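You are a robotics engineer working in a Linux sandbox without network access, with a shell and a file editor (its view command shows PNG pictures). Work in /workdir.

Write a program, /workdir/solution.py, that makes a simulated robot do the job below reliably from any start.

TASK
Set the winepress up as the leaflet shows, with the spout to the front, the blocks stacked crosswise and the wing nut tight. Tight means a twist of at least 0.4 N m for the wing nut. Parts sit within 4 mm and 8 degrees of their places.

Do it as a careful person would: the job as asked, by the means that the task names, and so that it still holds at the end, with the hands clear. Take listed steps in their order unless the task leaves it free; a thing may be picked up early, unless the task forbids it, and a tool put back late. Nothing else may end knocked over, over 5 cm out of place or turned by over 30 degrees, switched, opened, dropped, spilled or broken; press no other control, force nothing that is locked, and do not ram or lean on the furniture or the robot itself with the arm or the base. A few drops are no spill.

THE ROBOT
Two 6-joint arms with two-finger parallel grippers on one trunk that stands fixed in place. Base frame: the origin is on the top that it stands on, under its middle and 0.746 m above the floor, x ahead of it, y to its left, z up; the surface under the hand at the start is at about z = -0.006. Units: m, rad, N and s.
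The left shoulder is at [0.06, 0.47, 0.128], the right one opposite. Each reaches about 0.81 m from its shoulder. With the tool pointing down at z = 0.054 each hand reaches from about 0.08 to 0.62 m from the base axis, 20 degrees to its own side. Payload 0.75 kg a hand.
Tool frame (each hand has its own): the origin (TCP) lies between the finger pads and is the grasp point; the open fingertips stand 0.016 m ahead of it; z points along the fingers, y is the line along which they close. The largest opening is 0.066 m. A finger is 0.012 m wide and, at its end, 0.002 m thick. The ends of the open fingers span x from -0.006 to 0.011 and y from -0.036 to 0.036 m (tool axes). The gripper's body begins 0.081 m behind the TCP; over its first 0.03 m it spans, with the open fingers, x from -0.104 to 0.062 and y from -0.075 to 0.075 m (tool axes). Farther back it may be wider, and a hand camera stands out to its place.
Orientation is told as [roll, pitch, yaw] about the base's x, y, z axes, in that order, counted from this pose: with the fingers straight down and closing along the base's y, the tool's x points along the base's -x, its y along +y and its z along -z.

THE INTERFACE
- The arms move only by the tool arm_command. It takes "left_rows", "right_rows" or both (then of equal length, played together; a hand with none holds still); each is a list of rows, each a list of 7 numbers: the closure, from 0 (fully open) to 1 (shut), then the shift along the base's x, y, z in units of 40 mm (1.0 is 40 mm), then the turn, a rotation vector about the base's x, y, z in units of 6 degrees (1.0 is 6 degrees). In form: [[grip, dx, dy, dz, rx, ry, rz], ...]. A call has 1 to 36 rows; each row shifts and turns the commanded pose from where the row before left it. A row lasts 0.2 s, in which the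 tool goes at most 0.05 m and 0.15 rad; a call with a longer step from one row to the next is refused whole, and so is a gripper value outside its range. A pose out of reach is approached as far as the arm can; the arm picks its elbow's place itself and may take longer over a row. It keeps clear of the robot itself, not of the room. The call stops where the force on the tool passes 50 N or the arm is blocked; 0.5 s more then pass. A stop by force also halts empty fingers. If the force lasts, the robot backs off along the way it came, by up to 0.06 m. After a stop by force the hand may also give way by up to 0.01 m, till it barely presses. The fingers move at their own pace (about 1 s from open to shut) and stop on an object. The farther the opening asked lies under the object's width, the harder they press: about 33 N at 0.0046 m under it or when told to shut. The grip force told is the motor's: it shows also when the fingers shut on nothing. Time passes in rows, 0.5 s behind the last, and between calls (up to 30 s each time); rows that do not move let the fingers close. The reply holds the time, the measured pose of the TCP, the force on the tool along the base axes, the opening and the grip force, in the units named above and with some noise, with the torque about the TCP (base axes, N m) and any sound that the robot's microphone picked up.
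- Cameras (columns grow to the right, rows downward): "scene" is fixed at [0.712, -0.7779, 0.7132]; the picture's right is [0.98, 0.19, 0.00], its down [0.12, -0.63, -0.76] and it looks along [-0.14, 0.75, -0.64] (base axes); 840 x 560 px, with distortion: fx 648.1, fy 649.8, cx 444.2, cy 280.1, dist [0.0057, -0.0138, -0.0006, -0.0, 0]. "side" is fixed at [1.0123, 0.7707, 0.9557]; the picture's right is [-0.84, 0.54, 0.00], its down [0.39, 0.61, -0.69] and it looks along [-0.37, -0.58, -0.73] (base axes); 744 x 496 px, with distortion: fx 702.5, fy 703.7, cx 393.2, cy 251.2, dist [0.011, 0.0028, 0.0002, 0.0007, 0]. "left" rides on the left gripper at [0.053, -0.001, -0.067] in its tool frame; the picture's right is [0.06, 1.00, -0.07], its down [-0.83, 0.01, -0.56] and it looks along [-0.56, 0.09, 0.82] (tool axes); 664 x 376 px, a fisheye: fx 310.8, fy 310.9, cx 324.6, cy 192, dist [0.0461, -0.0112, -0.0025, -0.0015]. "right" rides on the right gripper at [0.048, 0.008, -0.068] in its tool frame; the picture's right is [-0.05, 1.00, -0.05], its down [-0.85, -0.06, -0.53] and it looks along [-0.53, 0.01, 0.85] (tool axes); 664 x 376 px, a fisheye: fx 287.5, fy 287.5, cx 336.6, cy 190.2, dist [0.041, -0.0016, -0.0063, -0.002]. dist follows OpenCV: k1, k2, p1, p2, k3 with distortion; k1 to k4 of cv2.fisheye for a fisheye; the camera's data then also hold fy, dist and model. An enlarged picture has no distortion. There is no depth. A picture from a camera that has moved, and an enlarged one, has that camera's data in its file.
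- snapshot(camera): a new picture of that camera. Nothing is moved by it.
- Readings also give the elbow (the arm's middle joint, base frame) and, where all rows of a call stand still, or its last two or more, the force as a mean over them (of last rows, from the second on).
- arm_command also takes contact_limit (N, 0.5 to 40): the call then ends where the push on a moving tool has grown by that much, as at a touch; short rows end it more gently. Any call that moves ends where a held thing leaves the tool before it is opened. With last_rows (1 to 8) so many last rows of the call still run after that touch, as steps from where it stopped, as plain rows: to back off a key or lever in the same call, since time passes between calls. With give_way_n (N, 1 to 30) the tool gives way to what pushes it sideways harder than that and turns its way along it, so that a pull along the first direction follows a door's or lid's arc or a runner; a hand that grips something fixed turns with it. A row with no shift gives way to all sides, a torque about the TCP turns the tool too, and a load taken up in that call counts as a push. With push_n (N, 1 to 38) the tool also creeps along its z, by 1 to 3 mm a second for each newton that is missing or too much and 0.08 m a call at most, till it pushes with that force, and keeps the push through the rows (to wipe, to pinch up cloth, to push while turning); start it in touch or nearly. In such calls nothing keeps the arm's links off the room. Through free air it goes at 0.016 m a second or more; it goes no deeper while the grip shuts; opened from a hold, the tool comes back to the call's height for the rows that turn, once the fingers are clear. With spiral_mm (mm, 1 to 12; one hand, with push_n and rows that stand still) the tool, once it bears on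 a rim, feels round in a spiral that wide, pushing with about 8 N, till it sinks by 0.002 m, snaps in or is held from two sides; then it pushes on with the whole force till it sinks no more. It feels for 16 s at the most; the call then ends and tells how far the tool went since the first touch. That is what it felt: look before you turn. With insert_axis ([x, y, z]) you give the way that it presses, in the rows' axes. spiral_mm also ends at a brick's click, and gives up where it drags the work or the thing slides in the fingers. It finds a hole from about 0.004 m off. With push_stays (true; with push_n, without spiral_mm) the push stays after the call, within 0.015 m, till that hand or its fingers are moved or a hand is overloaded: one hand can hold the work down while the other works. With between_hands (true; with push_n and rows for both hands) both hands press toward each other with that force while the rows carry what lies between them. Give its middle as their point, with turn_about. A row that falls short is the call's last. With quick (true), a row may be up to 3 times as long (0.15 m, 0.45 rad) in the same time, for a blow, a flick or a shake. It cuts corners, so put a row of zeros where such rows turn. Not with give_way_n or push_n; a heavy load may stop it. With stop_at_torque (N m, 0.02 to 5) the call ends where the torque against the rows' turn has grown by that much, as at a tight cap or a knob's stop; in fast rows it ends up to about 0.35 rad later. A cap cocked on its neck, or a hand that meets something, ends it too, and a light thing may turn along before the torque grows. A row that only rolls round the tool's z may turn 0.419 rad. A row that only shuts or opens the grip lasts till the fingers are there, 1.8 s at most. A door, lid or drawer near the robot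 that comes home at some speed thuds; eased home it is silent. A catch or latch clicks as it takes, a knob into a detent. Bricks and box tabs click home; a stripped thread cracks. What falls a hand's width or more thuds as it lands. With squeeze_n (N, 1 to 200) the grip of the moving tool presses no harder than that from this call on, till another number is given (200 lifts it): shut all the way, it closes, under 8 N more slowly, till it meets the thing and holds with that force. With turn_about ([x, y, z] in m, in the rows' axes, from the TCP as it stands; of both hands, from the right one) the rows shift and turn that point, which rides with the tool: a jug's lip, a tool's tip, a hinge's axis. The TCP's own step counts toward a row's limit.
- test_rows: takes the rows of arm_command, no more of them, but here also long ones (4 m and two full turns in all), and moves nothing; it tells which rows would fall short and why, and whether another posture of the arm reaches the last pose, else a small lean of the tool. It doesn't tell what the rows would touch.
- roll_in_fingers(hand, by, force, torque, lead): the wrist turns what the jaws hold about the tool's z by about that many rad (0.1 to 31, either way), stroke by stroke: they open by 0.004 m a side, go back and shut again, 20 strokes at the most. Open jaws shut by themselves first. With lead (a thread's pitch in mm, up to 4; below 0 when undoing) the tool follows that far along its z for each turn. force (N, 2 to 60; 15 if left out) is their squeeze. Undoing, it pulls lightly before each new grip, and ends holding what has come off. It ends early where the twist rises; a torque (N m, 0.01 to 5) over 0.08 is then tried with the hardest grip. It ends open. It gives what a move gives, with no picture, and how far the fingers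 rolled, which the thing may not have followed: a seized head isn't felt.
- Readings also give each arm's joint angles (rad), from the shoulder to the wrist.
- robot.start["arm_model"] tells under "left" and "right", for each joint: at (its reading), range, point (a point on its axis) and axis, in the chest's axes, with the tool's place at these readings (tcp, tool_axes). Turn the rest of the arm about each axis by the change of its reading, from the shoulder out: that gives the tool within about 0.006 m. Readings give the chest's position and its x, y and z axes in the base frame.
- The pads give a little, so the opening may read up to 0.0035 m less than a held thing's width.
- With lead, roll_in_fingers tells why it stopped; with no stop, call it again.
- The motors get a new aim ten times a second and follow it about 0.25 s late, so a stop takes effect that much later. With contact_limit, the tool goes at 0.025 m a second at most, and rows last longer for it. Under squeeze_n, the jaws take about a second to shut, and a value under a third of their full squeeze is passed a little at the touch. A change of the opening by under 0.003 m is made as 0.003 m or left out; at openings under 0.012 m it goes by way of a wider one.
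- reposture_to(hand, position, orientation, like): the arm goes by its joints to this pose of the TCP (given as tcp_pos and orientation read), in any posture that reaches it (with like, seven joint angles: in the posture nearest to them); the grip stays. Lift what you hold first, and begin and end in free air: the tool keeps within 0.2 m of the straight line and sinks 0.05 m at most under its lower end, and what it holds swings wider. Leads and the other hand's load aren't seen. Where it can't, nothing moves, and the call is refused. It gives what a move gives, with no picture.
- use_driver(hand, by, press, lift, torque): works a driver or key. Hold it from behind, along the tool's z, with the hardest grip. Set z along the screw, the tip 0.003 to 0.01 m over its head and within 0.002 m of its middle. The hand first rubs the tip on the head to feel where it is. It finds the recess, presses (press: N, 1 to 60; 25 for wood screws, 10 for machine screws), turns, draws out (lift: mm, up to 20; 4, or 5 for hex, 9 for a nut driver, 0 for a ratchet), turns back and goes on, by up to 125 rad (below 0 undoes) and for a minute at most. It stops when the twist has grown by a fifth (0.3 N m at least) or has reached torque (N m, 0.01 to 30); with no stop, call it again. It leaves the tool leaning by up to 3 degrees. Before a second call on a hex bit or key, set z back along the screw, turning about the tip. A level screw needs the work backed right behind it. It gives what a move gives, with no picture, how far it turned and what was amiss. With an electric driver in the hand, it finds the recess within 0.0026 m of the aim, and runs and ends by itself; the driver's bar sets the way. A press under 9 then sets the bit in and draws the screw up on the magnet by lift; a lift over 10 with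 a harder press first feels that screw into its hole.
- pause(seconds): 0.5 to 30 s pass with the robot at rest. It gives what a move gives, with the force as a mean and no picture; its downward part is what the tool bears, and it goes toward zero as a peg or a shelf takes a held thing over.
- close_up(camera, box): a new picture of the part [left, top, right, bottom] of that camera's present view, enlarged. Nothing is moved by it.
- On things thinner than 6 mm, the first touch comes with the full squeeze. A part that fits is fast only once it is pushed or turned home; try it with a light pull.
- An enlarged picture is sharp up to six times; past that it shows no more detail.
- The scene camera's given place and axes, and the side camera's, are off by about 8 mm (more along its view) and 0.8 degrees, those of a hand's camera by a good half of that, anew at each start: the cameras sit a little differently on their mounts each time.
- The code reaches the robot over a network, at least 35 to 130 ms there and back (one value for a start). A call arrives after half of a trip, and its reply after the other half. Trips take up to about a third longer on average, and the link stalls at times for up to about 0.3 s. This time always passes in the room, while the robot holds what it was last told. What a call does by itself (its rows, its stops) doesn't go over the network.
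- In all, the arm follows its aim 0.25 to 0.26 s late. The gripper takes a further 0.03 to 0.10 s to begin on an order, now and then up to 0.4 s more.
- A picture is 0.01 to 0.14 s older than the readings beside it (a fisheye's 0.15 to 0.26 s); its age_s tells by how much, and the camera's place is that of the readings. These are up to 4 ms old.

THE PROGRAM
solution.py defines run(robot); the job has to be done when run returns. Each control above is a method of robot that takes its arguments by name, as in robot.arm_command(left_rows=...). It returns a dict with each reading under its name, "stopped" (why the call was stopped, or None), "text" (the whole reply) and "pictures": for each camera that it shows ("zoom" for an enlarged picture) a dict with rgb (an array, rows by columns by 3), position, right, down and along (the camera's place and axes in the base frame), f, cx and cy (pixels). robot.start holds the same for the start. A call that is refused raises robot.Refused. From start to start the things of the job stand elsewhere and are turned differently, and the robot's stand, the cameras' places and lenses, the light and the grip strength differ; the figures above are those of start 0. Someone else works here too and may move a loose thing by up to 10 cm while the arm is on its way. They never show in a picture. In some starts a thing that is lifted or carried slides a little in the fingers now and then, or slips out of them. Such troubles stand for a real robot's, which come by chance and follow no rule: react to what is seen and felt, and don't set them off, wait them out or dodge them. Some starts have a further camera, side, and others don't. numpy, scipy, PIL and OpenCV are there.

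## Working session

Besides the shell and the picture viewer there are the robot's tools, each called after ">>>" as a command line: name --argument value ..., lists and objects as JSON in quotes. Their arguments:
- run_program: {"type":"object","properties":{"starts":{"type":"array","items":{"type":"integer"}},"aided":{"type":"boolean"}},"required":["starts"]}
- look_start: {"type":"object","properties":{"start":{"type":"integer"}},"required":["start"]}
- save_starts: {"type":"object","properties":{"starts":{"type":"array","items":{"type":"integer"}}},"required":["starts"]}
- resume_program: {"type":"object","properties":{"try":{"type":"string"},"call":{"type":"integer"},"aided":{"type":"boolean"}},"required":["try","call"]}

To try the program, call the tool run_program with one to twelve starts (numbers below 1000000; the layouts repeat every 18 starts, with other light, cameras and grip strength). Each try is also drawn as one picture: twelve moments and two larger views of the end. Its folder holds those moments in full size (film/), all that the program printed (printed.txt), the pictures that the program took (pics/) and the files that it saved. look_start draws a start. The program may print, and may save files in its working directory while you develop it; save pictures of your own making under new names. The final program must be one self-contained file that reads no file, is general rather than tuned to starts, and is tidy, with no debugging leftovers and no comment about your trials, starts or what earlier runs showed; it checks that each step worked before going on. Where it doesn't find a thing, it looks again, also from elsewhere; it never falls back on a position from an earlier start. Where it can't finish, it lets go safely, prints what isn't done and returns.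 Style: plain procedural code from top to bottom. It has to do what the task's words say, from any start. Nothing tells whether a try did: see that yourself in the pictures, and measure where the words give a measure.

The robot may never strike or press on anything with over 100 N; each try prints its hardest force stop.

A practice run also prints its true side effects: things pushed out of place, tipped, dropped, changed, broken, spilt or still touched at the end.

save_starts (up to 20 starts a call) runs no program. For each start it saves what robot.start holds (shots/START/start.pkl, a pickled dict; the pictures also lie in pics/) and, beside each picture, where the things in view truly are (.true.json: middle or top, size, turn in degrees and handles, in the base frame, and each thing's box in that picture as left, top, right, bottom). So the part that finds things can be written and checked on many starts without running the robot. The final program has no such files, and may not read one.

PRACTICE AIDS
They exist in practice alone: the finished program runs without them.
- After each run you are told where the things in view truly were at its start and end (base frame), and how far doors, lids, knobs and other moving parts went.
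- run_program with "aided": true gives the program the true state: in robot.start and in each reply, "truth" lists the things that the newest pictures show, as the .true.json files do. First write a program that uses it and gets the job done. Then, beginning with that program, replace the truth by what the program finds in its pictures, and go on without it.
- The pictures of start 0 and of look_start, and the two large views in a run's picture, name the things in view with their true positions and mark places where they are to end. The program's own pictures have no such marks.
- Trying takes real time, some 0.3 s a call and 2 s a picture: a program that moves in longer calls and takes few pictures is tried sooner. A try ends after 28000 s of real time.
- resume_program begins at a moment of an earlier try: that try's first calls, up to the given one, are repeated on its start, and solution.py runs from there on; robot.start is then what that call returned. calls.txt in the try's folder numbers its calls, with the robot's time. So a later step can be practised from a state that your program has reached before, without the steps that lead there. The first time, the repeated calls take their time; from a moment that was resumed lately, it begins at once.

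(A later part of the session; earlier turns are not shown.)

View /workdir/tmp/o.png

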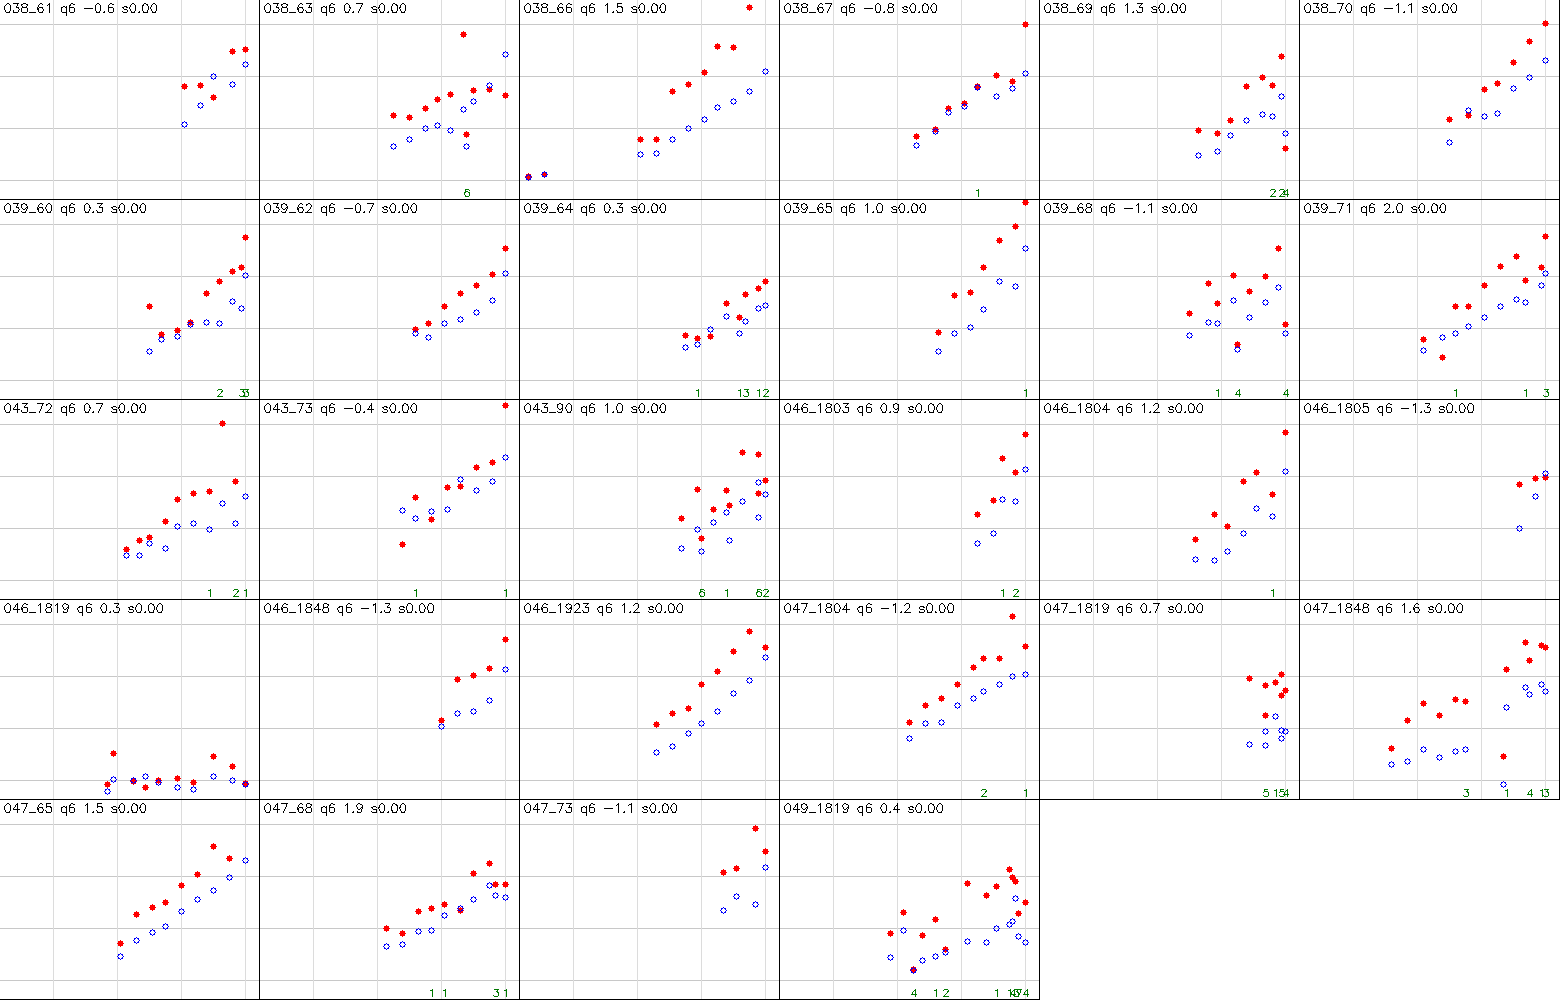

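```bash
cd /workdir && export OMP_NUM_THREADS=1 OPENBLAS_NUM_THREADS=1 && python3 - <<'E'
p='src/h_nut.py'; s=open(p).read()
s=s.replace('''def wind(hand):
''','''def twist(hand):
    """The clockwise torque on the nut, beyond the joints' friction: the mean of what the wrist and the whole arm tell."""
    torques, joints = motor_torques(hand), read_joints(hand)
    load = torques - np.clip(torques, *torque_bounds(hand, joints))
    return (load[5] - np.linalg.solve(jacobian(hand, joints).T, load)[5]) / 2


def wind(hand):
''')
s=s.replace("torques.append((motor_torques(hand) - torque_bounds(hand, read_joints(hand))[1])[5])","torques.append(twist(hand))")
s=s.replace("torques[-1] > 1.8 * TIGHT","torques[-1] > 2 * TIGHT").replace("sorted(torques)[-2] > 1.3 * TIGHT","sorted(torques)[-2] > 1.5 * TIGHT").replace("max(torques) > TIGHT / 3","max(torques) > TIGHT / 2")
open(p,'w').write(s)
E
python3 - <<'E'
import pickle,numpy as np
D=pickle.load(open('/workdir/tmp/wind.pkl','rb'))
for k,L in D.items():
    o=[]
    for e in L[-12:]:
        l=e['tau']-np.clip(e['tau'],*e['bounds']); o.append((l[5]-np.linalg.solve(e['J'].T,l)[5])/2)
    print(k,*['%.0f'%(x*100) for x in o])
E
sed -i 's/^def motor_torques(h): return np.r_\[0,0,0,0,0,.08+\(.*\)\]$/def twist(h): return \1/' dev/fake.py; grep -n "def twist" dev/fake.py; timeout 300 python3 dev/fake.py 5
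```

```text
038_start61 29 57 65 71 86 95
038_start63 18 38 39 47 52 52 83 31 65 71 81
038_start66 2 4 0 25 26 50 57 65 79 81 100 117
038_start67 -2 30 38 53 58 72 72 73 101
038_start69 2 29 29 40 59 64 61 79 30
038_start70 0 38 52 59 63 81 93 106
039_start60 23 39 33 36 44 56 60 72 71 95
039_start62 19 37 38 50 56 63 71 91
039_start64 30 30 30 36 54 42 55 63 67
039_start65 6 29 50 54 71 92 95 119
039_start68 1 43 59 51 71 25 58 70 86 39
039_start71 0 27 25 46 49 61 72 78 68 80 96
043_start72 19 21 24 30 35 51 55 54 90 60 103
043_start73 22 40 55 50 63 75 78 83 114
043_start90 12 36 54 27 49 60 0 44 79 86 57 71
046_start1803 -5 39 48 78 72 99
046_start1804 -1 23 33 31 56 69 58 98
046_start1805 13 57 71 80
046_start1819 -9 -2 10 -0 -1 -0 0 -1 11 5 -1
046_start1848 3 43 64 67 73 97
046_start1923 -2 32 39 46 58 68 83 95 98
047_start1804 8 38 51 53 65 75 81 83 103 92
047_start1819 6 53 43 50 62 -2 59 49 53
047_start1848 30 41 34 42 42 0 9 71 88 79 89 85
047_start65 -1 23 40 46 50 63 72 86 86 122
047_start68 -5 33 31 45 47 54 54 72 81 69 69
047_start73 25 68 75 88 93
049_start1819 32 22 37 52 47 56 64 62 69 56 42 44
45:def twist(h): return max(0,-(difference(place('nut'),place('plate'))[2]-.023*scale())/PITCH/DEG*.012)Traceback (most recent call last):
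  File "/workdir/dev/fake.py", line 54, in <module>
    for n in sys.argv[1:]: fake(int(n))
                           ~~~~^^^^^^^^
  File "/workdir/dev/fake.py", line 49, in fake
    run(types.SimpleNamespace(start=st,Refused=Refused)); _print(n,*OUT,N[0],'moves %.0fs'%(time.time()-t),flush=True)
    ~~~^^^^^^^^^^^^^^^^^^^^^^^^^^^^^^^^^^^^^^^^^^^^^^^^^
  File "/workdir/dev/sol.py", line 2112, in run
    attempt(fill, step)
    ~~~~~~~^^^^^^^^^^^^
  File "/workdir/dev/sol.py", line 2080, in attempt
    return step(*arguments)
  File "/workdir/dev/sol.py", line 1738, in fill
    advance(next(earlier for earlier in SEAT if vacant(earlier)))
    ~~~~~~~^^^^^^^^^^^^^^^^^^^^^^^^^^^^^^^^^^^^^^^^^^^^^^^^^^^^^^
  File "/workdir/dev/sol.py", line 1729, in advance
    hand, goal = move_on(name, goals)
                 ~~~~~~~^^^^^^^^^^^^^
  File "/workdir/dev/sol.py", line 1660, in move_on
    pick(name, hand, grip)
    ~~~~^^^^^^^^^^^^^^^^^^
  File "/workdir/dev/sol.py", line 1512, in pick
    grasp(name, hand, grip)
    ~~~~~^^^^^^^^^^^^^^^^^^
  File "/workdir/dev/fake.py", line 18, in grasp
    try: _grasp(n,h,g)
         ~~~~~~^^^^^^^
  File "/workdir/dev/sol.py", line 1483, in grasp
    find_again(name, hand)
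    ~~~~~~~~~~^^^^^^^^^^^^
  File "/workdir/dev/sol.py", line 1433, in find_again
    loosen([name], 0.001 * SLID)
    ~~~~~~^^^^^^^^^^^^^^^^^^^^^^
  File "/workdir/dev/sol.py", line 390, in loosen
    root[entry(name)] = np.linalg.solve(influence(name)[:, entry(name)], motion)
                                        ~~~~~~~~~^^^^^^
  File "/workdir/dev/sol.py", line 376, in influence
    result[:, entry(name)] = twist(place(name)[:3, 3], parent[:3, :3])
                             ~~~~~^^^^^^^^^^^^^^^^^^^^^^^^^^^^^^^^^^^^
TypeError: twist() takes 1 positional argument but 2 were given
```

```bash
cd /workdir && export OMP_NUM_THREADS=1 OPENBLAS_NUM_THREADS=1 && sed -i 's/twist(hand)/nut_torque(hand)/' src/h_nut.py && sed -i 's/^def twist(h)/def nut_torque(h)/' dev/fake.py && timeout 300 python3 dev/fake.py 5; grep -ho "^def [a-z_]*\|^[A-Z_]* =" src/*.py | sort | uniq -d; python3 build.py final && python3 tmp/unused.py; cp -r src tmp/src_bak11; cat src/g_skills.py
```

```text
5 paR45 baL45 (5.3) moR29 ~ moR45 moR45 >L45 (6.0) blL27 (4.3) ~ blL45 blL52 blL52 (4.5) blL0 (4.2) ~ blL61 plL45 nuR45 OK 257 moves 82s
unused top: ['run']
discover unused ['score'] undefined []
find_leaflet unused ['score'] undefined []
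147
['            print(f"Mishap: {reason}.")', '        print(f"Giving up: {trouble}.")', '        print(f"The hands are not clear: {trouble}.")', '    print(f"Not done: {\', \'.join(undone)}." if undone else f"The winepress is set up, and its wing nut took {torque:.2f} N m.")']
['def trial(name, pose, views):', 'match, fitted = trial(missing[0], pose, in_order)', 'match, fitted = trial(missing[0], best_turned(what, fitted, views) if what in ("stand", "basket", "pan") else fitted, in_order)', 'tried.append(trial("leaflet", ranked[0], views))']
# ---------------------------------------------------------------- watching

JUMP = np.array([0.007] * 3 + [0.1] * 3)
FAR_JUMP = np.array([0.04] * 3 + [0.2] * 3)
FLAT = np.array([1, 1, 0, 0, 0, 1])
POOR_MATCH = 0.22


def learn(view):
    """Fits the fingers with what they hold and the things that lie about. Gives how well each one matches.

    The stand answers for all that is on it.
    """
    groups, matches = [fingers(hand) + known([held(hand)]) for hand in sorted(HANDS, key=lambda hand: hand != view["camera"])], {}
    groups.insert(int(view["camera"] in HANDS), [name for name in known(THINGS[2:]) if not carrier(name)])
    for group in filter(None, groups):
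        matches.update(fit(view, group))
    if matches.keys() & stack():
        matches["stand"] = max(matches.get(name, 0) for name in stack())
    state["matches"].update(matches)
    return matches


def views_of(name, hand, *further, radius=0.12):
    """The whole view of a hand's camera, and enlarged views of a thing from further cameras."""
    return [picture(hand), *filter(None, [picture(camera, middle_of(name), radius) for camera in further])]


def jumped(name, views, jump):
    """Where a thing is if it has jumped, as from a slip or a push, and matches clearly better there. The stand takes its load along."""
    names, calm, scores = stack() if name == "stand" else [name], saved(), []
    shown = sorted(((visible_edges(view, names)[2].sum(), view) for view in views), key=lambda pair: -pair[0])
    for spread in (0 * jump, jump * (FLAT if name == "stand" else 1)):
        loosen(names, spread, middle_of(name))
        matches = [np.mean(list(fit(view, names).values()) or 0) for _, view in shown]
        scores.append(np.average([*matches, 0], weights=[*(weight for weight, _ in shown), 10]))
        found = {part: state["belief"][part] for part in names}
        state.update(calm)
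    return found if scores[1] > max(scores[0] + 0.06, GOOD_MATCH) else {}


def follow(suspects, views, jump=JUMP):
    """Learns from pictures in which these things may have jumped. Gives the best match of each one that should show."""
    before, matches = saved(), [learn(view) for view in views]
    jumps = list(filter(None, [jumped(name, views, jump) for name in suspects]))
    if jumps:
        state.update(before)
        for found in jumps:
            state["belief"].update(found)
            loosen(list(found), JUMP / 3 * (FLAT if "stand" in found else 1))
        matches = [learn(view) for view in views]
    return {name: max(match.get(name, 0) for match in matches) for name in set().union(*matches)}


def sees(name, hand, *further, jump=JUMP):
    """Whether any of these cameras shows a thing about where it is believed."""
    views = views_of(name, hand, *further, radius=0.1 + 3 * jump[0])
    return follow([name], views, jump * (1 if carrier(name) else FLAT)).get(name, 0) >= GOOD_MATCH


def check_turn(name, views):
    """Sets the belief right if a round thing is turned otherwise than it says."""
    pose = best_turned(name, place(name), views, 0.035)
    if norm(difference(pose, place(name))) > 0.01:
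        state["belief"][name] = pose
        loosen([name], [0.001, 0.001, 0, 0, 0, 0.1])
        follow([name], views)


def forget(names):
    for name in names:
        del state["belief"][name], state["matches"][name]
    raise Trouble(f"the {kind(names[0])} is not where it was")


def check_places(hand):
    """Looks again at whatever matched poorly of late. A part that is gone is forgotten, and the press is sought nearby."""
    for name in known(THINGS[2:]):
        doubted = state["matches"].get(name, 1) < POOR_MATCH and not carrier(name) and name not in state["seats"]
        if doubted and not sees(name, hand, "scene"):
            if name == "stand":
                sees(name, other(hand), "scene", hand, jump=FAR_JUMP)
                raise Trouble("the stand is not where it was")
            forget([name])


def find_again(name, hand):
    """Makes sure from nearby that a thing and its neighbours still are where they were."""
    loosen([name], 0.001 * SLID)
    if not sees(name, hand):
        state["matches"][name] = 0
    check_places(hand)


def stand_by(hand, busy_poses, swing=0.0):
    """Parks a hand where its camera watches the stand, out of the way of these poses of the other hand."""
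    centre, busy = place("stand")[:3, 3], joints_for(other(hand), np.array(busy_poses))
    azimuth = bearing(hand, centre) - swing * np.sign(SHOULDER[hand][1])
    for distance, tilt in ((0.22, 32), (0.28, 35), (0.34, 35), (0.40, 20)):
        pose = frame(centre + 0.29 * Z) @ about(Z, azimuth) @ frame(-distance * X) @ pointing(0, tilt * DEG)
        if np.isfinite(strain(joints_for(hand, pose), 0)) and arms_apart(other(hand), busy, joints_for(hand, pose)) > 0.07:
            break
    open_to(hand, FULL_OPENING)
    if norm(difference(pose, tool(hand))) > 0.04:
        travel(hand, pose)
        learn(picture(hand))


# ---------------------------------------------------------------- handling a part

def lies_apart(name):
    """Whether a thing is neither in a hand nor on the press."""
    return not carrier(name) and from_spindle(name) > 0.07


def holds(hand, name):
    gap = reading(hand, "finger_gap")
    return gap > 0.0008 and any(abs(gap + 0.0015 - width * scale()) < 0.004 for width in WIDTHS[kind(name)])


def check_hold(hand, *cameras):
    """Makes sure that the part is still in the fingers, and looks how it sits there."""
    name = held(hand)
    if not holds(hand, name):
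        raise Trouble(f"the {kind(name)} has slipped out of the fingers")
    loosen([name], [0.0007] * 3 + [0.02] * 3, apply(tool(hand), PAD))
    if not sees(name, hand, *cameras):
        loosen([name], [0.003] * 3 + [0.1] * 3, apply(tool(hand), PAD))
        if not sees(name, hand, other(hand), "scene"):
            raise Trouble(f"the {kind(name)} does not show in the fingers")


def grasp(name, hand, grip):
    """Looks at a thing from nearby and shuts the fingers on it."""
    start = backed_off(place(name) @ grip)
    roomy = least_room(hand, joints_for(hand, start)[None], FULL_OPENING, obstacles())[0] > 0.012
    open_to(hand, FULL_OPENING if roomy else opening_for(name))
    travel(hand, start)
    find_again(name, hand)
    open_to(hand, opening_for(name))
    settle(hand, poised(place(name) @ grip), 0.002, 0.004)
    find_again(name, hand)
    settle(hand, place(name) @ grip, 0.0015)
    open_to(hand, 0)
    if not holds(hand, name):
        state["matches"][name] = 0
        if lies_apart(name):
            del state["belief"][name]
        raise Trouble(f"the fingers did not close on the {kind(name)}")


def back_off(hand):
    """Draws the fingers away, as far as the arm's reach allows."""
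    poses = nudged(tool(hand), np.array([[1], [0.7], [0.4]]) * difference(backed_off(tool(hand)), tool(hand)))
    glide(hand, poses[np.isfinite(strain(joints_for(hand, poses), spare=0)).argmax()])


def release(hand, name):
    """Takes the strain off the arm, opens the fingers just enough and draws them away."""
    drive(hand, [read_joints(hand)])
    open_to(hand, opening_for(name))
    back_off(hand)


def pick(name, hand, grip):
    """Takes a part with this grip, from where it lies or from the other hand."""
    giver = carrier(name)
    grasp(name, hand, grip)
    hand_over(name, hand)
    loosen([name], [0.0015] * 3 + [0.03, 0.03, 0.08], apply(tool(hand), PAD))
    if giver:
        release(giver, name)
    else:
        glide(hand, raised(tool(hand), 0.025), 0.006)
        weigh(hand)
    check_hold(hand)


def let_go(hand):
    name = held(hand)
    hand_over(name, None)
    release(hand, name)
    loosen([name], [0.0015] * 3 + [0.04] * 3)


def carry(hand, pose):
    """Brings the held part to a pose. One that is on the spindle is drawn straight off it first."""
    rise = hover_height(held(hand), inverse(place("stand")) @ place(held(hand)))
    if norm(difference(place(held(hand)), place("stand"))[:2]) < 0.008 and rise > 0:
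        glide(hand, raised(tool(hand), rise), 0.006)
    travel(hand, holding(hand, pose))


def put_down(hand, pose):
    name = held(hand)
    carry(hand, raised(pose, 0.02))
    check_hold(hand, "scene")
    settle(hand, holding(hand, raised(pose, 0.006)), 0.003, 0.002)
    glide(hand, holding(hand, raised(pose, -0.001)), 0.003)
    let_go(hand)
    rest_on(name, "board", 0)
    sees(name, hand, "scene")


def hold_out(hand, pose):
    carry(hand, pose)
    settle(hand, holding(hand, pose), 0.004, 0.006)
    check_hold(hand, other(hand))


def on_stand(goal, height=0.0):
    """A goal in the base frame."""
    return raised(place("stand") @ goal, height)


def line_up(hand, goal, height):
    """Brings the held part over its goal, looking and correcting in turn."""
    for _ in range(4):
        settle(hand, holding(hand, on_stand(goal, height)))
        check_hold(hand, other(hand), "scene")
        check_places(other(hand))
        miss = difference(on_stand(goal, height), place(held(hand)))
        if norm(miss[:2]) < 0.0013 and norm(miss[3:]) < 0.03:
            return


def sinks(hand, goal, height):
    """Lowers the held part to a height over its goal, circling a little if it catches. Tells whether it got there."""
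    name, target = held(hand), holding(hand, on_stand(goal, height))
    glide(hand, target, 0.005)
    for radius in (0.002, 0.0035, None):
        if place(name)[2, 3] < on_stand(goal, height)[2, 3] + 0.005:
            check_hold(hand, other(hand))
            return True
        if radius:
            drive(hand, joints_for(hand, frame([*swept((radius, 0), np.linspace(0, 2 * np.pi, 9)), 0 * Z]) @ target))
    return False


def put_on(hand, goal):
    """Sets the held part on the press. One that is over its place already is not lifted any higher.

    A block is let go just short of its seat, so that it does not drag the light parts under it.
    """
    name = held(hand)
    hover, offset = hover_height(name, goal), difference(place(name), on_stand(goal))
    if norm(offset[:2]) < 0.008 and offset[2] < hover - 0.007:
        hover = max(offset[2], 0.024)
    else:
        beside = {"moon": frame(0.012 * X), "block": frame(0.008 * unit(-inverse(goal)[:3, 3] * Y))}.get(kind(name), frame())
        travel(hand, eased(hand, holding(hand, on_stand(goal @ beside, hover + 0.018))))
    loosen(stack(), 0.0007 * SLID)
    check_hold(hand, other(hand), "scene")
    check_places(other(hand))
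    if kind(name) == "moon":
        stages = [(goal @ frame(-0.001 * X), hover), (goal @ frame(-0.0007 * X), 0.01), (goal, 0.002)]
    elif kind(name) == "block":
        stages = [(goal, 0.008), (goal, 0.0025)]
    else:
        stages = [(goal, hover)] + [(goal, height) for height in np.linspace(hover - 0.02, 0.003, int(hover / 0.045) + 1)]
    for _ in range(3):
        line_up(hand, *stages[0])
        if all(sinks(hand, *stage) for stage in stages[1:]):
            break
        glide(hand, holding(hand, on_stand(*stages[0])), 0.006)
    else:
        raise Trouble(f"the {kind(name)} does not go down to its place")
    if kind(name) != "nut":
        settle(hand, holding(hand, on_stand(*stages[-1])), 0.001, 0.0018 if name in BLOCKS else 0.003)
    if name not in BLOCKS:
        glide(hand, holding(hand, on_stand(goal, -0.001)), 0.003)
    for names in [stack()] + [[below] for below in stack()[1:]]:
        loosen(names, 0.0005 * SLID)
    let_go(hand)
    if name in BLOCKS:
        state["belief"][name] = raised(place(name), difference(on_stand(goal), place(name))[2])
    state["placed"].append(name)


def sits(name, goal, distance, angle):
    """Whether a part is believed to be within this distance and angle of its goal."""
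    centre = frame(skin(name).mean(0))
    miss = difference(place(name) @ centre, on_stand(goal) @ centre)
    leaning = np.arccos(min(place(name)[:3, 2] @ place("stand")[:3, 2], 1))
    return norm(miss[:3]) < distance and (leaning if kind(name) in ("plate", "nut") else norm(miss[3:])) < angle


def sits_well(name, goal, age=0.0):
    """Whether a part has room to spare within its bounds.

    Less is asked of one that the press centres, of one that was set anew, and of one that was set so many steps ago.
    """
    count = state["placed"].count(name)
    distance = min({"block": 0.0013, "moon": 0.0019}.get(kind(name), 0.0035) + 0.0004 * count, 0.0035)
    angle = min(2 + count if name in BLOCKS else 4.5, 4.5)
    return sits(name, goal, min(distance + 0.0008 * age, 0.004), min(angle + 2 * age, 7) * DEG)


def vacant(step):
    """The places of a step that are not taken yet."""
    seats = [seat for seated, seat in state["seats"].values() if seated == step]
    return [slot for slot in places(step) if not any(norm(difference(goal, seat)) < 0.015 for goal in slot for seat in seats)]


def move_on(name, goals):
    """Takes a part one leg further toward one of these goals. Gives the hand, and the goal once the part is there."""
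    cost, hand, grip, pose, goal = best_plan(name, goals)
    if cost > 4 + state["pushes"] and name == "nut" and lies_apart(name) and points_nut():
        return hand, None
    if hand is None:
        raise Trouble(f"no grip on the {kind(name)} leads to its place")
    state["tried"].append((hand, pose if held(hand) else place(name), grip))
    if not held(other(hand)):
        stand_by(other(hand), [raised(end @ grip, height) for end in (place(name), pose) for height in (0, 0.1, 0.2)])
    if held(hand) != name:
        pick(name, hand, grip)
        return hand, None
    if goal is not None and norm(goal[:2, 3]) < 0.07:
        put_on(hand, goal)
    elif pose[2, 3] > 0.1:
        hold_out(hand, pose)
    else:
        put_down(hand, pose)
    return hand, goal


def aside(name, centre):
    """Free poses on the board that are well away from this point."""
    poses = free_poses(name, obstacles(name))
    poses = poses[norm(poses[:, :3, 3] - centre) > 0.18]
    if len(poses) == 0:
        raise Trouble(f"there is no free spot for the {kind(name)}")
    return poses


def move_aside(name, centre):
    if all(move_on(name, inverse(place("stand")) @ aside(name, centre))[1] is None for _ in range(6)):
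        raise Trouble(f"the {kind(name)} does not get to a free spot")


def unseat(names):
    """These parts have to be set anew, and so has all that lies on them."""
    lowest = min([SEAT[state["seats"][name][0]] for name in names], default=np.inf)
    state["seats"] = {part: seat for part, seat in state["seats"].items() if part not in names and SEAT[seat[0]] <= lowest}


def review(name, hand, step, goal):
    """Looks how a part has come to sit, and whether those beside and under it have stayed in their places."""
    ages = {part: list(SEAT).index(step) - list(SEAT).index(seated) + 0.4 for part, (seated, _) in state["seats"].items()}
    near = [part for part in ages if ages[part] < 2]
    views = views_of(name, hand, other(hand), "scene")
    matches = follow([name, *near], views)
    for part in sorted({name, *near, *stack()[2:]} & {"pan", "basket"}):
        check_turn(part, views)
    if matches.get(name, 0) >= GOOD_MATCH and sits_well(name, goal):
        state["seats"][name], state["tried"] = (step, goal), []
    gone = [part for part in near if part in BLOCKS and matches.get(part, 1) < POOR_MATCH]
    unseat(gone + [part for part in ages if not sits_well(part, state["seats"][part][1], ages[part])])
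    if gone:
        forget(gone)


def misplaced():
    """Looks at the whole press. Gives the parts that are not within the bounds asked."""
    views = views_of("stand", *HANDS, "scene", radius=0.2)
    for name in state["seats"]:
        loosen([name], 0.001 * SLID)
    follow([name for name in stack() if name in ("stand", *LOOSE_FITS)], views, JUMP * FLAT)
    if "basket" in stack():
        check_turn("basket", views)
    return [name for name, (_, seat) in state["seats"].items() if name != "nut" and not sits(name, seat, 0.004, 8 * DEG)]


def advance(step):
    """Does the next leg of a step. What is in a hand or lies loose on the press comes first, then what lies nearest to it."""
    what, names = "block" if step in ("lower", "upper") else step, [name for name in known(PARTS) if name not in stack()]
    begun = [name for name in names if not lies_apart(name)]
    begun.sort(key=lambda name: (not carrier(name), -middle_of(name)[2]))
    name = next(iter(begun + sorted((name for name in names if kind(name) == what), key=from_spindle)), None)
    if name is None:
        raise Trouble(f"no {what} is to be found")
    goals = [goal for slot in vacant(step) for goal in slot if kind(name) == what and not overlaps(name, on_stand(goal), begun, 0.02)]
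    if not goals:
        return move_aside(name, place("stand")[:3, 3])
    hand, goal = move_on(name, goals)
    if goal is not None:
        review(name, hand, step, goal)


def fill(step):
    """Goes on until the places of this step, and of all before it, are taken."""
    for _ in range(30):
        if vacant(step):
            advance(next(earlier for earlier in SEAT if vacant(earlier)))
```

```bash
cd /workdir && python3 build.py dev/tools.py dev/hooks.py && python3 -c "import ast;ast.parse(open('solution.py').read())"; df -h /workdir | tail -1
```

```text
/dev/vda        252G   23G   59G  28% /
```

>>> run_program --starts '[106,100,102,108,99,105,103,98]' --aided true

```text
start 106: the program ran to its end; ended at 1444 s after 872 calls; force stops 0; side effects: none; picture: runs/050_start106/film.png
truly, at the start (base frame, m): winepress stand middle [0.448, -0.093, 0.111], turned 80.0 degrees; juice pan middle [0.459, -0.341, 0.022], turned 91.0 degrees; pulp basket middle [0.416, 0.119, 0.044], turned 40.0 degrees; half moon board middle [0.387, -0.491, 0.023], turned 132.0 degrees; half moon board middle [0.628, -0.445, 0.023], turned -160.0 degrees; press block middle [0.584, 0.051, 0.018], turned -9.0 degrees; press block middle [0.559, 0.113, 0.018], turned 16.0 degrees; press block middle [0.555, 0.177, 0.018], turned -170.0 degrees; press block middle [0.567, 0.229, 0.018], turned -156.0 degrees; pressure plate middle [0.379, 0.25, 0.02], turned -69.0 degrees; wing nut middle [0.575, -0.313, 0.025], turned 78.0 degrees; winepress leaflet middle [0.202, -0.098, 0.13], turned 94.0 degrees; winepress work board middle [0.496, -0.11, 0.003], turned 89.0 degrees
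truly, at the end (base frame, m): winepress stand middle [0.42, -0.035, 0.111], turned 71.0 degrees; juice pan middle [0.449, -0.045, 0.054], turned 71.0 degrees; pulp basket middle [0.438, -0.041, 0.081], turned -109.0 degrees; half moon board middle [0.445, -0.018, 0.114], turned 71.0 degrees; half moon board middle [0.429, -0.063, 0.113], turned -110.0 degrees; press block middle [0.444, -0.02, 0.156], turned -21.0 degrees; press block middle [0.416, -0.034, 0.137], turned 67.0 degrees; press block middle [0.455, -0.048, 0.137], turned 70.0 degrees; press block middle [0.43, -0.06, 0.156], turned -21.0 degrees; pressure plate middle [0.437, -0.04, 0.177], turned -180.0 degrees; wing nut middle [0.437, -0.041, 0.204], turned -3.0 degrees; winepress leaflet middle [0.202, -0.098, 0.13], turned 94.0 degrees; winepress work board middle [0.496, -0.11, 0.003], turned 89.0 degrees
Mishap: the left arm stopped: stopped in row 8 (left hand): the held thing left the tool; the commanded pose is now the measured one.
Mishap: the left arm stopped: stopped in row 9 (left hand): the held thing left the tool; the commanded pose is now the measured one.
The winepress is set up, and its wing nut took 0.83 N m.

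start 100: the program ran to its end; ended at 1257 s after 743 calls; force stops 0; side effects: none; picture: runs/050_start100/film.png
truly, at the start (base frame, m): winepress stand middle [0.474, 0.101, 0.114], turned 98.0 degrees; juice pan middle [0.472, -0.122, 0.022], turned -122.0 degrees; pulp basket middle [0.39, 0.351, 0.045], turned 92.0 degrees; half moon board middle [0.457, -0.33, 0.017], turned -67.0 degrees; half moon board middle [0.628, -0.275, 0.023], turned 23.0 degrees; press block middle [0.576, 0.265, 0.018], turned 4.0 degrees; press block middle [0.586, 0.321, 0.018], turned -147.0 degrees; press block middle [0.582, 0.366, 0.018], turned 25.0 degrees; press block middle [0.54, 0.43, 0.018], turned 46.0 degrees; pressure plate middle [0.577, 0.512, 0.019], turned 167.0 degrees; wing nut middle [0.632, -0.082, 0.025], turned -5.0 degrees; winepress leaflet middle [0.192, 0.053, 0.129], turned 88.0 degrees; winepress work board middle [0.513, 0.106, 0.002], turned 94.0 degrees
truly, at the end (base frame, m): winepress stand middle [0.451, 0.067, 0.114], turned 97.0 degrees; juice pan middle [0.483, 0.071, 0.055], turned 97.0 degrees; pulp basket middle [0.47, 0.069, 0.082], turned 97.0 degrees; half moon board middle [0.467, 0.094, 0.116], turned 97.0 degrees; half moon board middle [0.472, 0.046, 0.116], turned -83.0 degrees; press block middle [0.447, 0.067, 0.141], turned -87.0 degrees; press block middle [0.491, 0.072, 0.141], turned 96.0 degrees; press block middle [0.467, 0.091, 0.16], turned 4.0 degrees; press block middle [0.471, 0.047, 0.16], turned 5.0 degrees; pressure plate middle [0.469, 0.069, 0.181], turned -154.0 degrees; wing nut middle [0.47, 0.069, 0.209], turned -172.0 degrees; winepress leaflet middle [0.192, 0.053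, 0.129], turned 88.0 degrees; winepress work board middle [0.513, 0.106, 0.002], turned 94.0 degrees
Mishap: the right arm stopped: stopped in row 8 (right hand): the held thing left the tool; the commanded pose is now the measured one.
The winepress is set up, and its wing nut took 0.76 N m.

start 102: the program ran to its end; ended at 1374 s after 834 calls; force stops 0; side effects: none; picture: runs/050_start102/film.png
truly, at the start (base frame, m): winepress stand middle [0.554, -0.023, 0.11], turned -107.0 degrees; juice pan middle [0.403, -0.363, 0.02], turned 12.0 degrees; pulp basket middle [0.451, 0.172, 0.043], turned -88.0 degrees; half moon board middle [0.631, -0.229, 0.021], turned 155.0 degrees; half moon board middle [0.58, -0.422, 0.017], turned -29.0 degrees; press block middle [0.615, 0.153, 0.017], turned 11.0 degrees; press block middle [0.565, 0.229, 0.017], turned 5.0 degrees; press block middle [0.576, 0.267, 0.017], turned 4.0 degrees; press block middle [0.571, 0.322, 0.017], turned 147.0 degrees; pressure plate middle [0.445, 0.368, 0.018], turned 158.0 degrees; wing nut middle [0.641, -0.127, 0.023], turned 120.0 degrees; yellow t-shirt middle [0.382, 0.719, 0.027], its own corners (two of the hem, then the upper outer ends) [[0.46, 0.73, -0.003], [0.389, 0.716, -0.003], [0.325, 0.813, -0.004], [0.442, 0.646, -0.004]], the middle of its top edge [0.297, 0.735, 0.0], 21% lying open; winepress leaflet middle [0.2, -0.045, 0.128], turned 89.0 degrees; winepress work board middle [0.526, -0.003, 0.001], turned 94.0 degrees
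truly, at the end (base frame, m): winepress stand middle [0.487, -0.025, 0.11], turned -106.0 degrees; juice pan middle [0.458, -0.017, 0.053], turned -106.0 degrees; pulp basket middle [0.47, -0.02, 0.079], turned -107.0 degrees; half moon board middle [0.463, -0.042, 0.112], turned -107.0 degrees; half moon board middle [0.477, 0.003, 0.112], turned 73.0 degrees; press block middle [0.45, -0.013, 0.136], turned -107.0 degrees; press block middle [0.49, -0.025, 0.136], turned -105.0 degrees; press block middle [0.476, 0.001, 0.155], turned -16.0 degrees; press block middle [0.465, -0.039, 0.155], turned -16.0 degrees; pressure plate middle [0.471, -0.019, 0.175], turned 65.0 degrees; wing nut middle [0.47, -0.02, 0.202], turned -11.0 degrees; winepress leaflet middle [0.2, -0.045, 0.128], turned 89.0 degrees; winepress work board middle [0.526, -0.002, 0.001], turned 94.0 degrees
Mishap: the left arm stopped: stopped in row 6 (left hand): the held thing left the tool; the commanded pose is now the measured one.
Mishap: the left arm stopped: stopped in row 9 (left hand): the held thing left the tool; the commanded pose is now the measured one.
Mishap: the right arm stopped: stopped in row 7 (right hand): the held thing left the tool; the commanded pose is now the measured one.
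The winepress is set up, and its wing nut took 0.79 N m.

start 108: the program ran to its end; ended at 561 s after 316 calls; force stops 0; side effects: none; picture: runs/050_start108/film.png
truly, at the start (base frame, m): winepress stand middle [0.538, -0.009, 0.104], turned 5.0 degrees; juice pan middle [0.444, -0.222, 0.018], turned 35.0 degrees; pulp basket middle [0.449, 0.2, 0.04], turned -92.0 degrees; half moon board middle [0.401, -0.367, 0.019], turned 171.0 degrees; half moon board middle [0.49, -0.36, 0.019], turned 34.0 degrees; press block middle [0.582, 0.139, 0.014], turned 179.0 degrees; press block middle [0.57, 0.207, 0.014], turned -11.0 degrees; press block middle [0.596, 0.25, 0.014], turned -4.0 degrees; press block middle [0.591, 0.343, 0.014], turned 160.0 degrees; pressure plate middle [0.563, 0.425, 0.012], turned 142.0 degrees; wing nut middle [0.608, -0.147, 0.021], turned -43.0 degrees; yellow t-shirt middle [0.455, 0.736, 0.026], its own corners (two of the hem, then the upper outer ends) [[0.535, 0.738, -0.005], [0.462, 0.732, -0.005], [0.409, 0.836, -0.005], [0.508, 0.658, -0.005]], the middle of its top edge [0.372, 0.761, -0.001], 21% lying open; winepress leaflet middle [0.221, 0.088, 0.126], turned 84.0 degrees; winepress work board middle [0.508, -0.005, -0.001], turned 88.0 degrees
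truly, at the end (base frame, m): winepress stand middle [0.454, 0.03, 0.104], turned -2.0 degrees; juice pan middle [0.453, -0.001, 0.05], turned -2.0 degrees; pulp basket middle [0.454, 0.01, 0.075], turned 178.0 degrees; half moon board middle [0.477, 0.011, 0.107], turned -2.0 degrees; half moon board middle [0.433, 0.012, 0.107], turned 178.0 degrees; press block middle [0.454, 0.033, 0.13], turned 179.0 degrees; press block middle [0.453, -0.008, 0.13], turned -1.0 degrees; press block middle [0.595, 0.251, 0.014], turned -4.0 degrees; press block middle [0.589, 0.344, 0.014], turned 160.0 degrees; pressure plate middle [0.562, 0.426, 0.012], turned 142.0 degrees; wing nut middle [0.606, -0.146, 0.021], turned -43.0 degrees; winepress leaflet middle [0.165, 0.092, 0.126], turned 80.0 degrees; winepress work board middle [0.506, -0.004, -0.001], turned 88.0 degrees
Mishap: no grip on the block leads to its place.
Mishap: no grip on the block leads to its place.
Mishap: no grip on the block leads to its place.
Mishap: no grip on the block leads to its place.
Mishap: no grip on the block leads to its place.
Mishap: no grip on the block leads to its place.
Mishap: no grip on the block leads to its place.
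Mishap: no grip on the block leads to its place.
Mishap: no grip on the block leads to its place.
Mishap: no grip on the block leads to its place.
Giving up: no grip on the block leads to its place.
Not done: the upper blocks in place, the plate in place, the wing nut in place, the wing nut tight.

start 99: the program ran to its end; ended at 1295 s after 776 calls; force stops 0; side effects: none; picture: runs/050_start99/film.png
truly, at the start (base frame, m): winepress stand middle [0.451, -0.058, 0.112], turned 105.0 degrees; juice pan middle [0.463, -0.235, 0.022], turned -136.0 degrees; pulp basket middle [0.403, 0.158, 0.045], turned -93.0 degrees; half moon board middle [0.427, -0.408, 0.023], turned 55.0 degrees; half moon board middle [0.591, -0.281, 0.023], turned -162.0 degrees; press block middle [0.522, 0.101, 0.018], turned -38.0 degrees; press block middle [0.525, 0.174, 0.018], turned 8.0 degrees; press block middle [0.556, 0.221, 0.018], turned 158.0 degrees; press block middle [0.535, 0.292, 0.018], turned 142.0 degrees; pressure plate middle [0.319, 0.32, 0.019], turned 168.0 degrees; wing nut middle [0.596, -0.109, 0.025], turned -110.0 degrees; winepress leaflet middle [0.206, -0.112, 0.129], turned 90.0 degrees; winepress work board middle [0.49, -0.044, 0.002], turned 95.0 degrees
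truly, at the end (base frame, m): winepress stand middle [0.418, -0.03, 0.112], turned 96.0 degrees; juice pan middle [0.449, -0.026, 0.055], turned 98.0 degrees; pulp basket middle [0.436, -0.027, 0.081], turned -82.0 degrees; half moon board middle [0.434, -0.004, 0.115], turned 96.0 degrees; half moon board middle [0.438, -0.052, 0.115], turned -85.0 degrees; press block middle [0.415, -0.031, 0.139], turned -83.0 degrees; press block middle [0.458, -0.026, 0.139], turned -83.0 degrees; press block middle [0.435, -0.008, 0.158], turned 8.0 degrees; press block middle [0.44, -0.05, 0.158], turned 8.0 degrees; pressure plate middle [0.437, -0.027, 0.179], turned 69.0 degrees; wing nut middle [0.437, -0.028, 0.207], turned -82.0 degrees; winepress leaflet middle [0.206, -0.112, 0.129], turned 90.0 degrees; winepress work board middle [0.49, -0.044, 0.002], turned 95.0 degrees
Mishap: the moon does not go down to its place.
The winepress is set up, and its wing nut took 0.64 N m.

start 105: the program ran to its end; ended at 1395 s after 830 calls; force stops 0; side effects: none; picture: runs/050_start105/film.png
truly, at the start (base frame, m): winepress stand middle [0.477, 0.055, 0.114], turned 94.0 degrees; juice pan middle [0.498, -0.132, 0.023], turned 87.0 degrees; pulp basket middle [0.402, 0.252, 0.046], turned -171.0 degrees; half moon board middle [0.461, -0.336, 0.024], turned 77.0 degrees; half moon board middle [0.614, -0.3, 0.024], turned 90.0 degrees; press block middle [0.546, 0.208, 0.019], turned 8.0 degrees; press block middle [0.53, 0.264, 0.019], turned -151.0 degrees; press block middle [0.532, 0.326, 0.019], turned 16.0 degrees; press block middle [0.544, 0.389, 0.019], turned -170.0 degrees; pressure plate middle [0.307, 0.436, 0.018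], turned 66.0 degrees; wing nut middle [0.654, -0.037, 0.026], turned -81.0 degrees; winepress leaflet middle [0.193, 0.063, 0.131], turned 93.0 degrees; winepress work board middle [0.515, 0.05, 0.004], turned 98.0 degrees
truly, at the end (base frame, m): winepress stand middle [0.465, 0.071, 0.114], turned 88.0 degrees; juice pan middle [0.498, 0.071, 0.056], turned 93.0 degrees; pulp basket middle [0.485, 0.07, 0.083], turned 88.0 degrees; half moon board middle [0.484, 0.044, 0.117], turned -92.0 degrees; half moon board middle [0.486, 0.094, 0.117], turned 88.0 degrees; press block middle [0.504, 0.07, 0.141], turned -90.0 degrees; press block middle [0.461, 0.07, 0.141], turned 88.0 degrees; press block middle [0.484, 0.091, 0.16], turned 0.0 degrees; press block middle [0.484, 0.048, 0.16], turned 179.0 degrees; pressure plate middle [0.484, 0.069, 0.181], turned -100.0 degrees; wing nut middle [0.484, 0.07, 0.209], turned -52.0 degrees; winepress leaflet middle [0.193, 0.063, 0.131], turned 93.0 degrees; winepress work board middle [0.515, 0.05, 0.004], turned 98.0 degrees
Mishap: the left arm stopped: stopped in row 7 (left hand): the held thing left the tool; the commanded pose is now the measured one.
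Mishap: something is in the left hand's way.
The winepress is set up, and its wing nut took 0.78 N m.

start 103: the program ran to its end; ended at 1293 s after 745 calls; force stops 0; side effects: none; picture: runs/050_start103/film.png
truly, at the start (base frame, m): winepress stand middle [0.553, 0.061, 0.115], turned -18.0 degrees; juice pan middle [0.456, -0.177, 0.025], turned -79.0 degrees; pulp basket middle [0.476, 0.231, 0.048], turned 43.0 degrees; half moon board middle [0.442, -0.322, 0.026], turned -58.0 degrees; half moon board middle [0.541, -0.36, 0.026], turned 6.0 degrees; press block middle [0.624, 0.187, 0.021], turned 25.0 degrees; press block middle [0.597, 0.217, 0.021], turned 20.0 degrees; press block middle [0.611, 0.292, 0.021], turned -158.0 degrees; press block middle [0.612, 0.354, 0.021], turned -13.0 degrees; pressure plate middle [0.486, 0.407, 0.023], turned -45.0 degrees; wing nut middle [0.623, -0.176, 0.028], turned -1.0 degrees; yellow t-shirt middle [0.49, 0.779, 0.032], its own corners (two of the hem, then the upper outer ends) [[0.569, 0.778, 0.001], [0.497, 0.775, 0.001], [0.448, 0.881, 0.001], [0.54, 0.698, 0.001]], the middle of its top edge [0.408, 0.807, 0.005], 21% lying open
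truly, at the end (base frame, m): winepress stand middle [0.484, 0.081, 0.115], turned -18.0 degrees; juice pan middle [0.474, 0.051, 0.058], turned -18.0 degrees; pulp basket middle [0.478, 0.064, 0.084], turned -18.0 degrees; half moon board middle [0.5, 0.056, 0.117], turned -18.0 degrees; half moon board middle [0.455, 0.071, 0.117], turned 162.0 degrees; press block middle [0.486, 0.083, 0.141], turned -21.0 degrees; press block middle [0.472, 0.045, 0.141], turned -19.0 degrees; press block middle [0.457, 0.072, 0.16], turned 69.0 degrees; press block middle [0.498, 0.056, 0.16], turned -110.0 degrees; pressure plate middle [0.479, 0.063, 0.181], turned -143.0 degrees; wing nut middle [0.478, 0.064, 0.208], turned -91.0 degrees; winepress leaflet middle [0.228, 0.121, 0.132], turned 82.0 degrees; winepress work board middle [0.526, 0.033, 0.006], turned 85.0 degrees
The winepress is set up, and its wing nut took 0.69 N m.

start 98: the program ran to its end; ended at 1133 s after 692 calls; force stops 0; side effects: none; picture: runs/050_start98/film.png
truly, at the start (base frame, m): winepress stand middle [0.452, -0.035, 0.11], turned 98.0 degrees; juice pan middle [0.475, -0.207, 0.019], turned -46.0 degrees; pulp basket middle [0.377, 0.213, 0.042], turned 76.0 degrees; half moon board middle [0.479, -0.347, 0.02], turned -164.0 degrees; half moon board middle [0.625, -0.33, 0.02], turned 36.0 degrees; press block middle [0.546, 0.136, 0.015], turned -10.0 degrees; press block middle [0.514, 0.206, 0.015], turned 27.0 degrees; press block middle [0.553, 0.259, 0.015], turned -4.0 degrees; press block middle [0.517, 0.3, 0.015], turned -167.0 degrees; pressure plate middle [0.381, 0.376, 0.017], turned -128.0 degrees; wing nut middle [0.604, -0.098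, 0.022], turned -136.0 degrees; winepress leaflet middle [0.172, -0.042, 0.126], turned 98.0 degrees; winepress work board middle [0.484, -0.006, 0.0], turned 96.0 degrees
truly, at the end (base frame, m): winepress stand middle [0.411, 0.032, 0.11], turned 96.0 degrees; juice pan middle [0.441, 0.035, 0.052], turned 97.0 degrees; pulp basket middle [0.429, 0.033, 0.079], turned 95.0 degrees; half moon board middle [0.432, 0.01, 0.113], turned -84.0 degrees; half moon board middle [0.427, 0.057, 0.113], turned 96.0 degrees; press block middle [0.408, 0.033, 0.137], turned -83.0 degrees; press block middle [0.449, 0.037, 0.137], turned -83.0 degrees; press block middle [0.426, 0.055, 0.156], turned 7.0 degrees; press block middle [0.431, 0.013, 0.156], turned -173.0 degrees; pressure plate middle [0.428, 0.033, 0.177], turned -92.0 degrees; wing nut middle [0.429, 0.034, 0.205], turned 54.0 degrees; winepress leaflet middle [0.172, -0.042, 0.126], turned 98.0 degrees; winepress work board middle [0.484, -0.006, 0.0], turned 96.0 degrees
The winepress is set up, and its wing nut took 0.80 N m.
```

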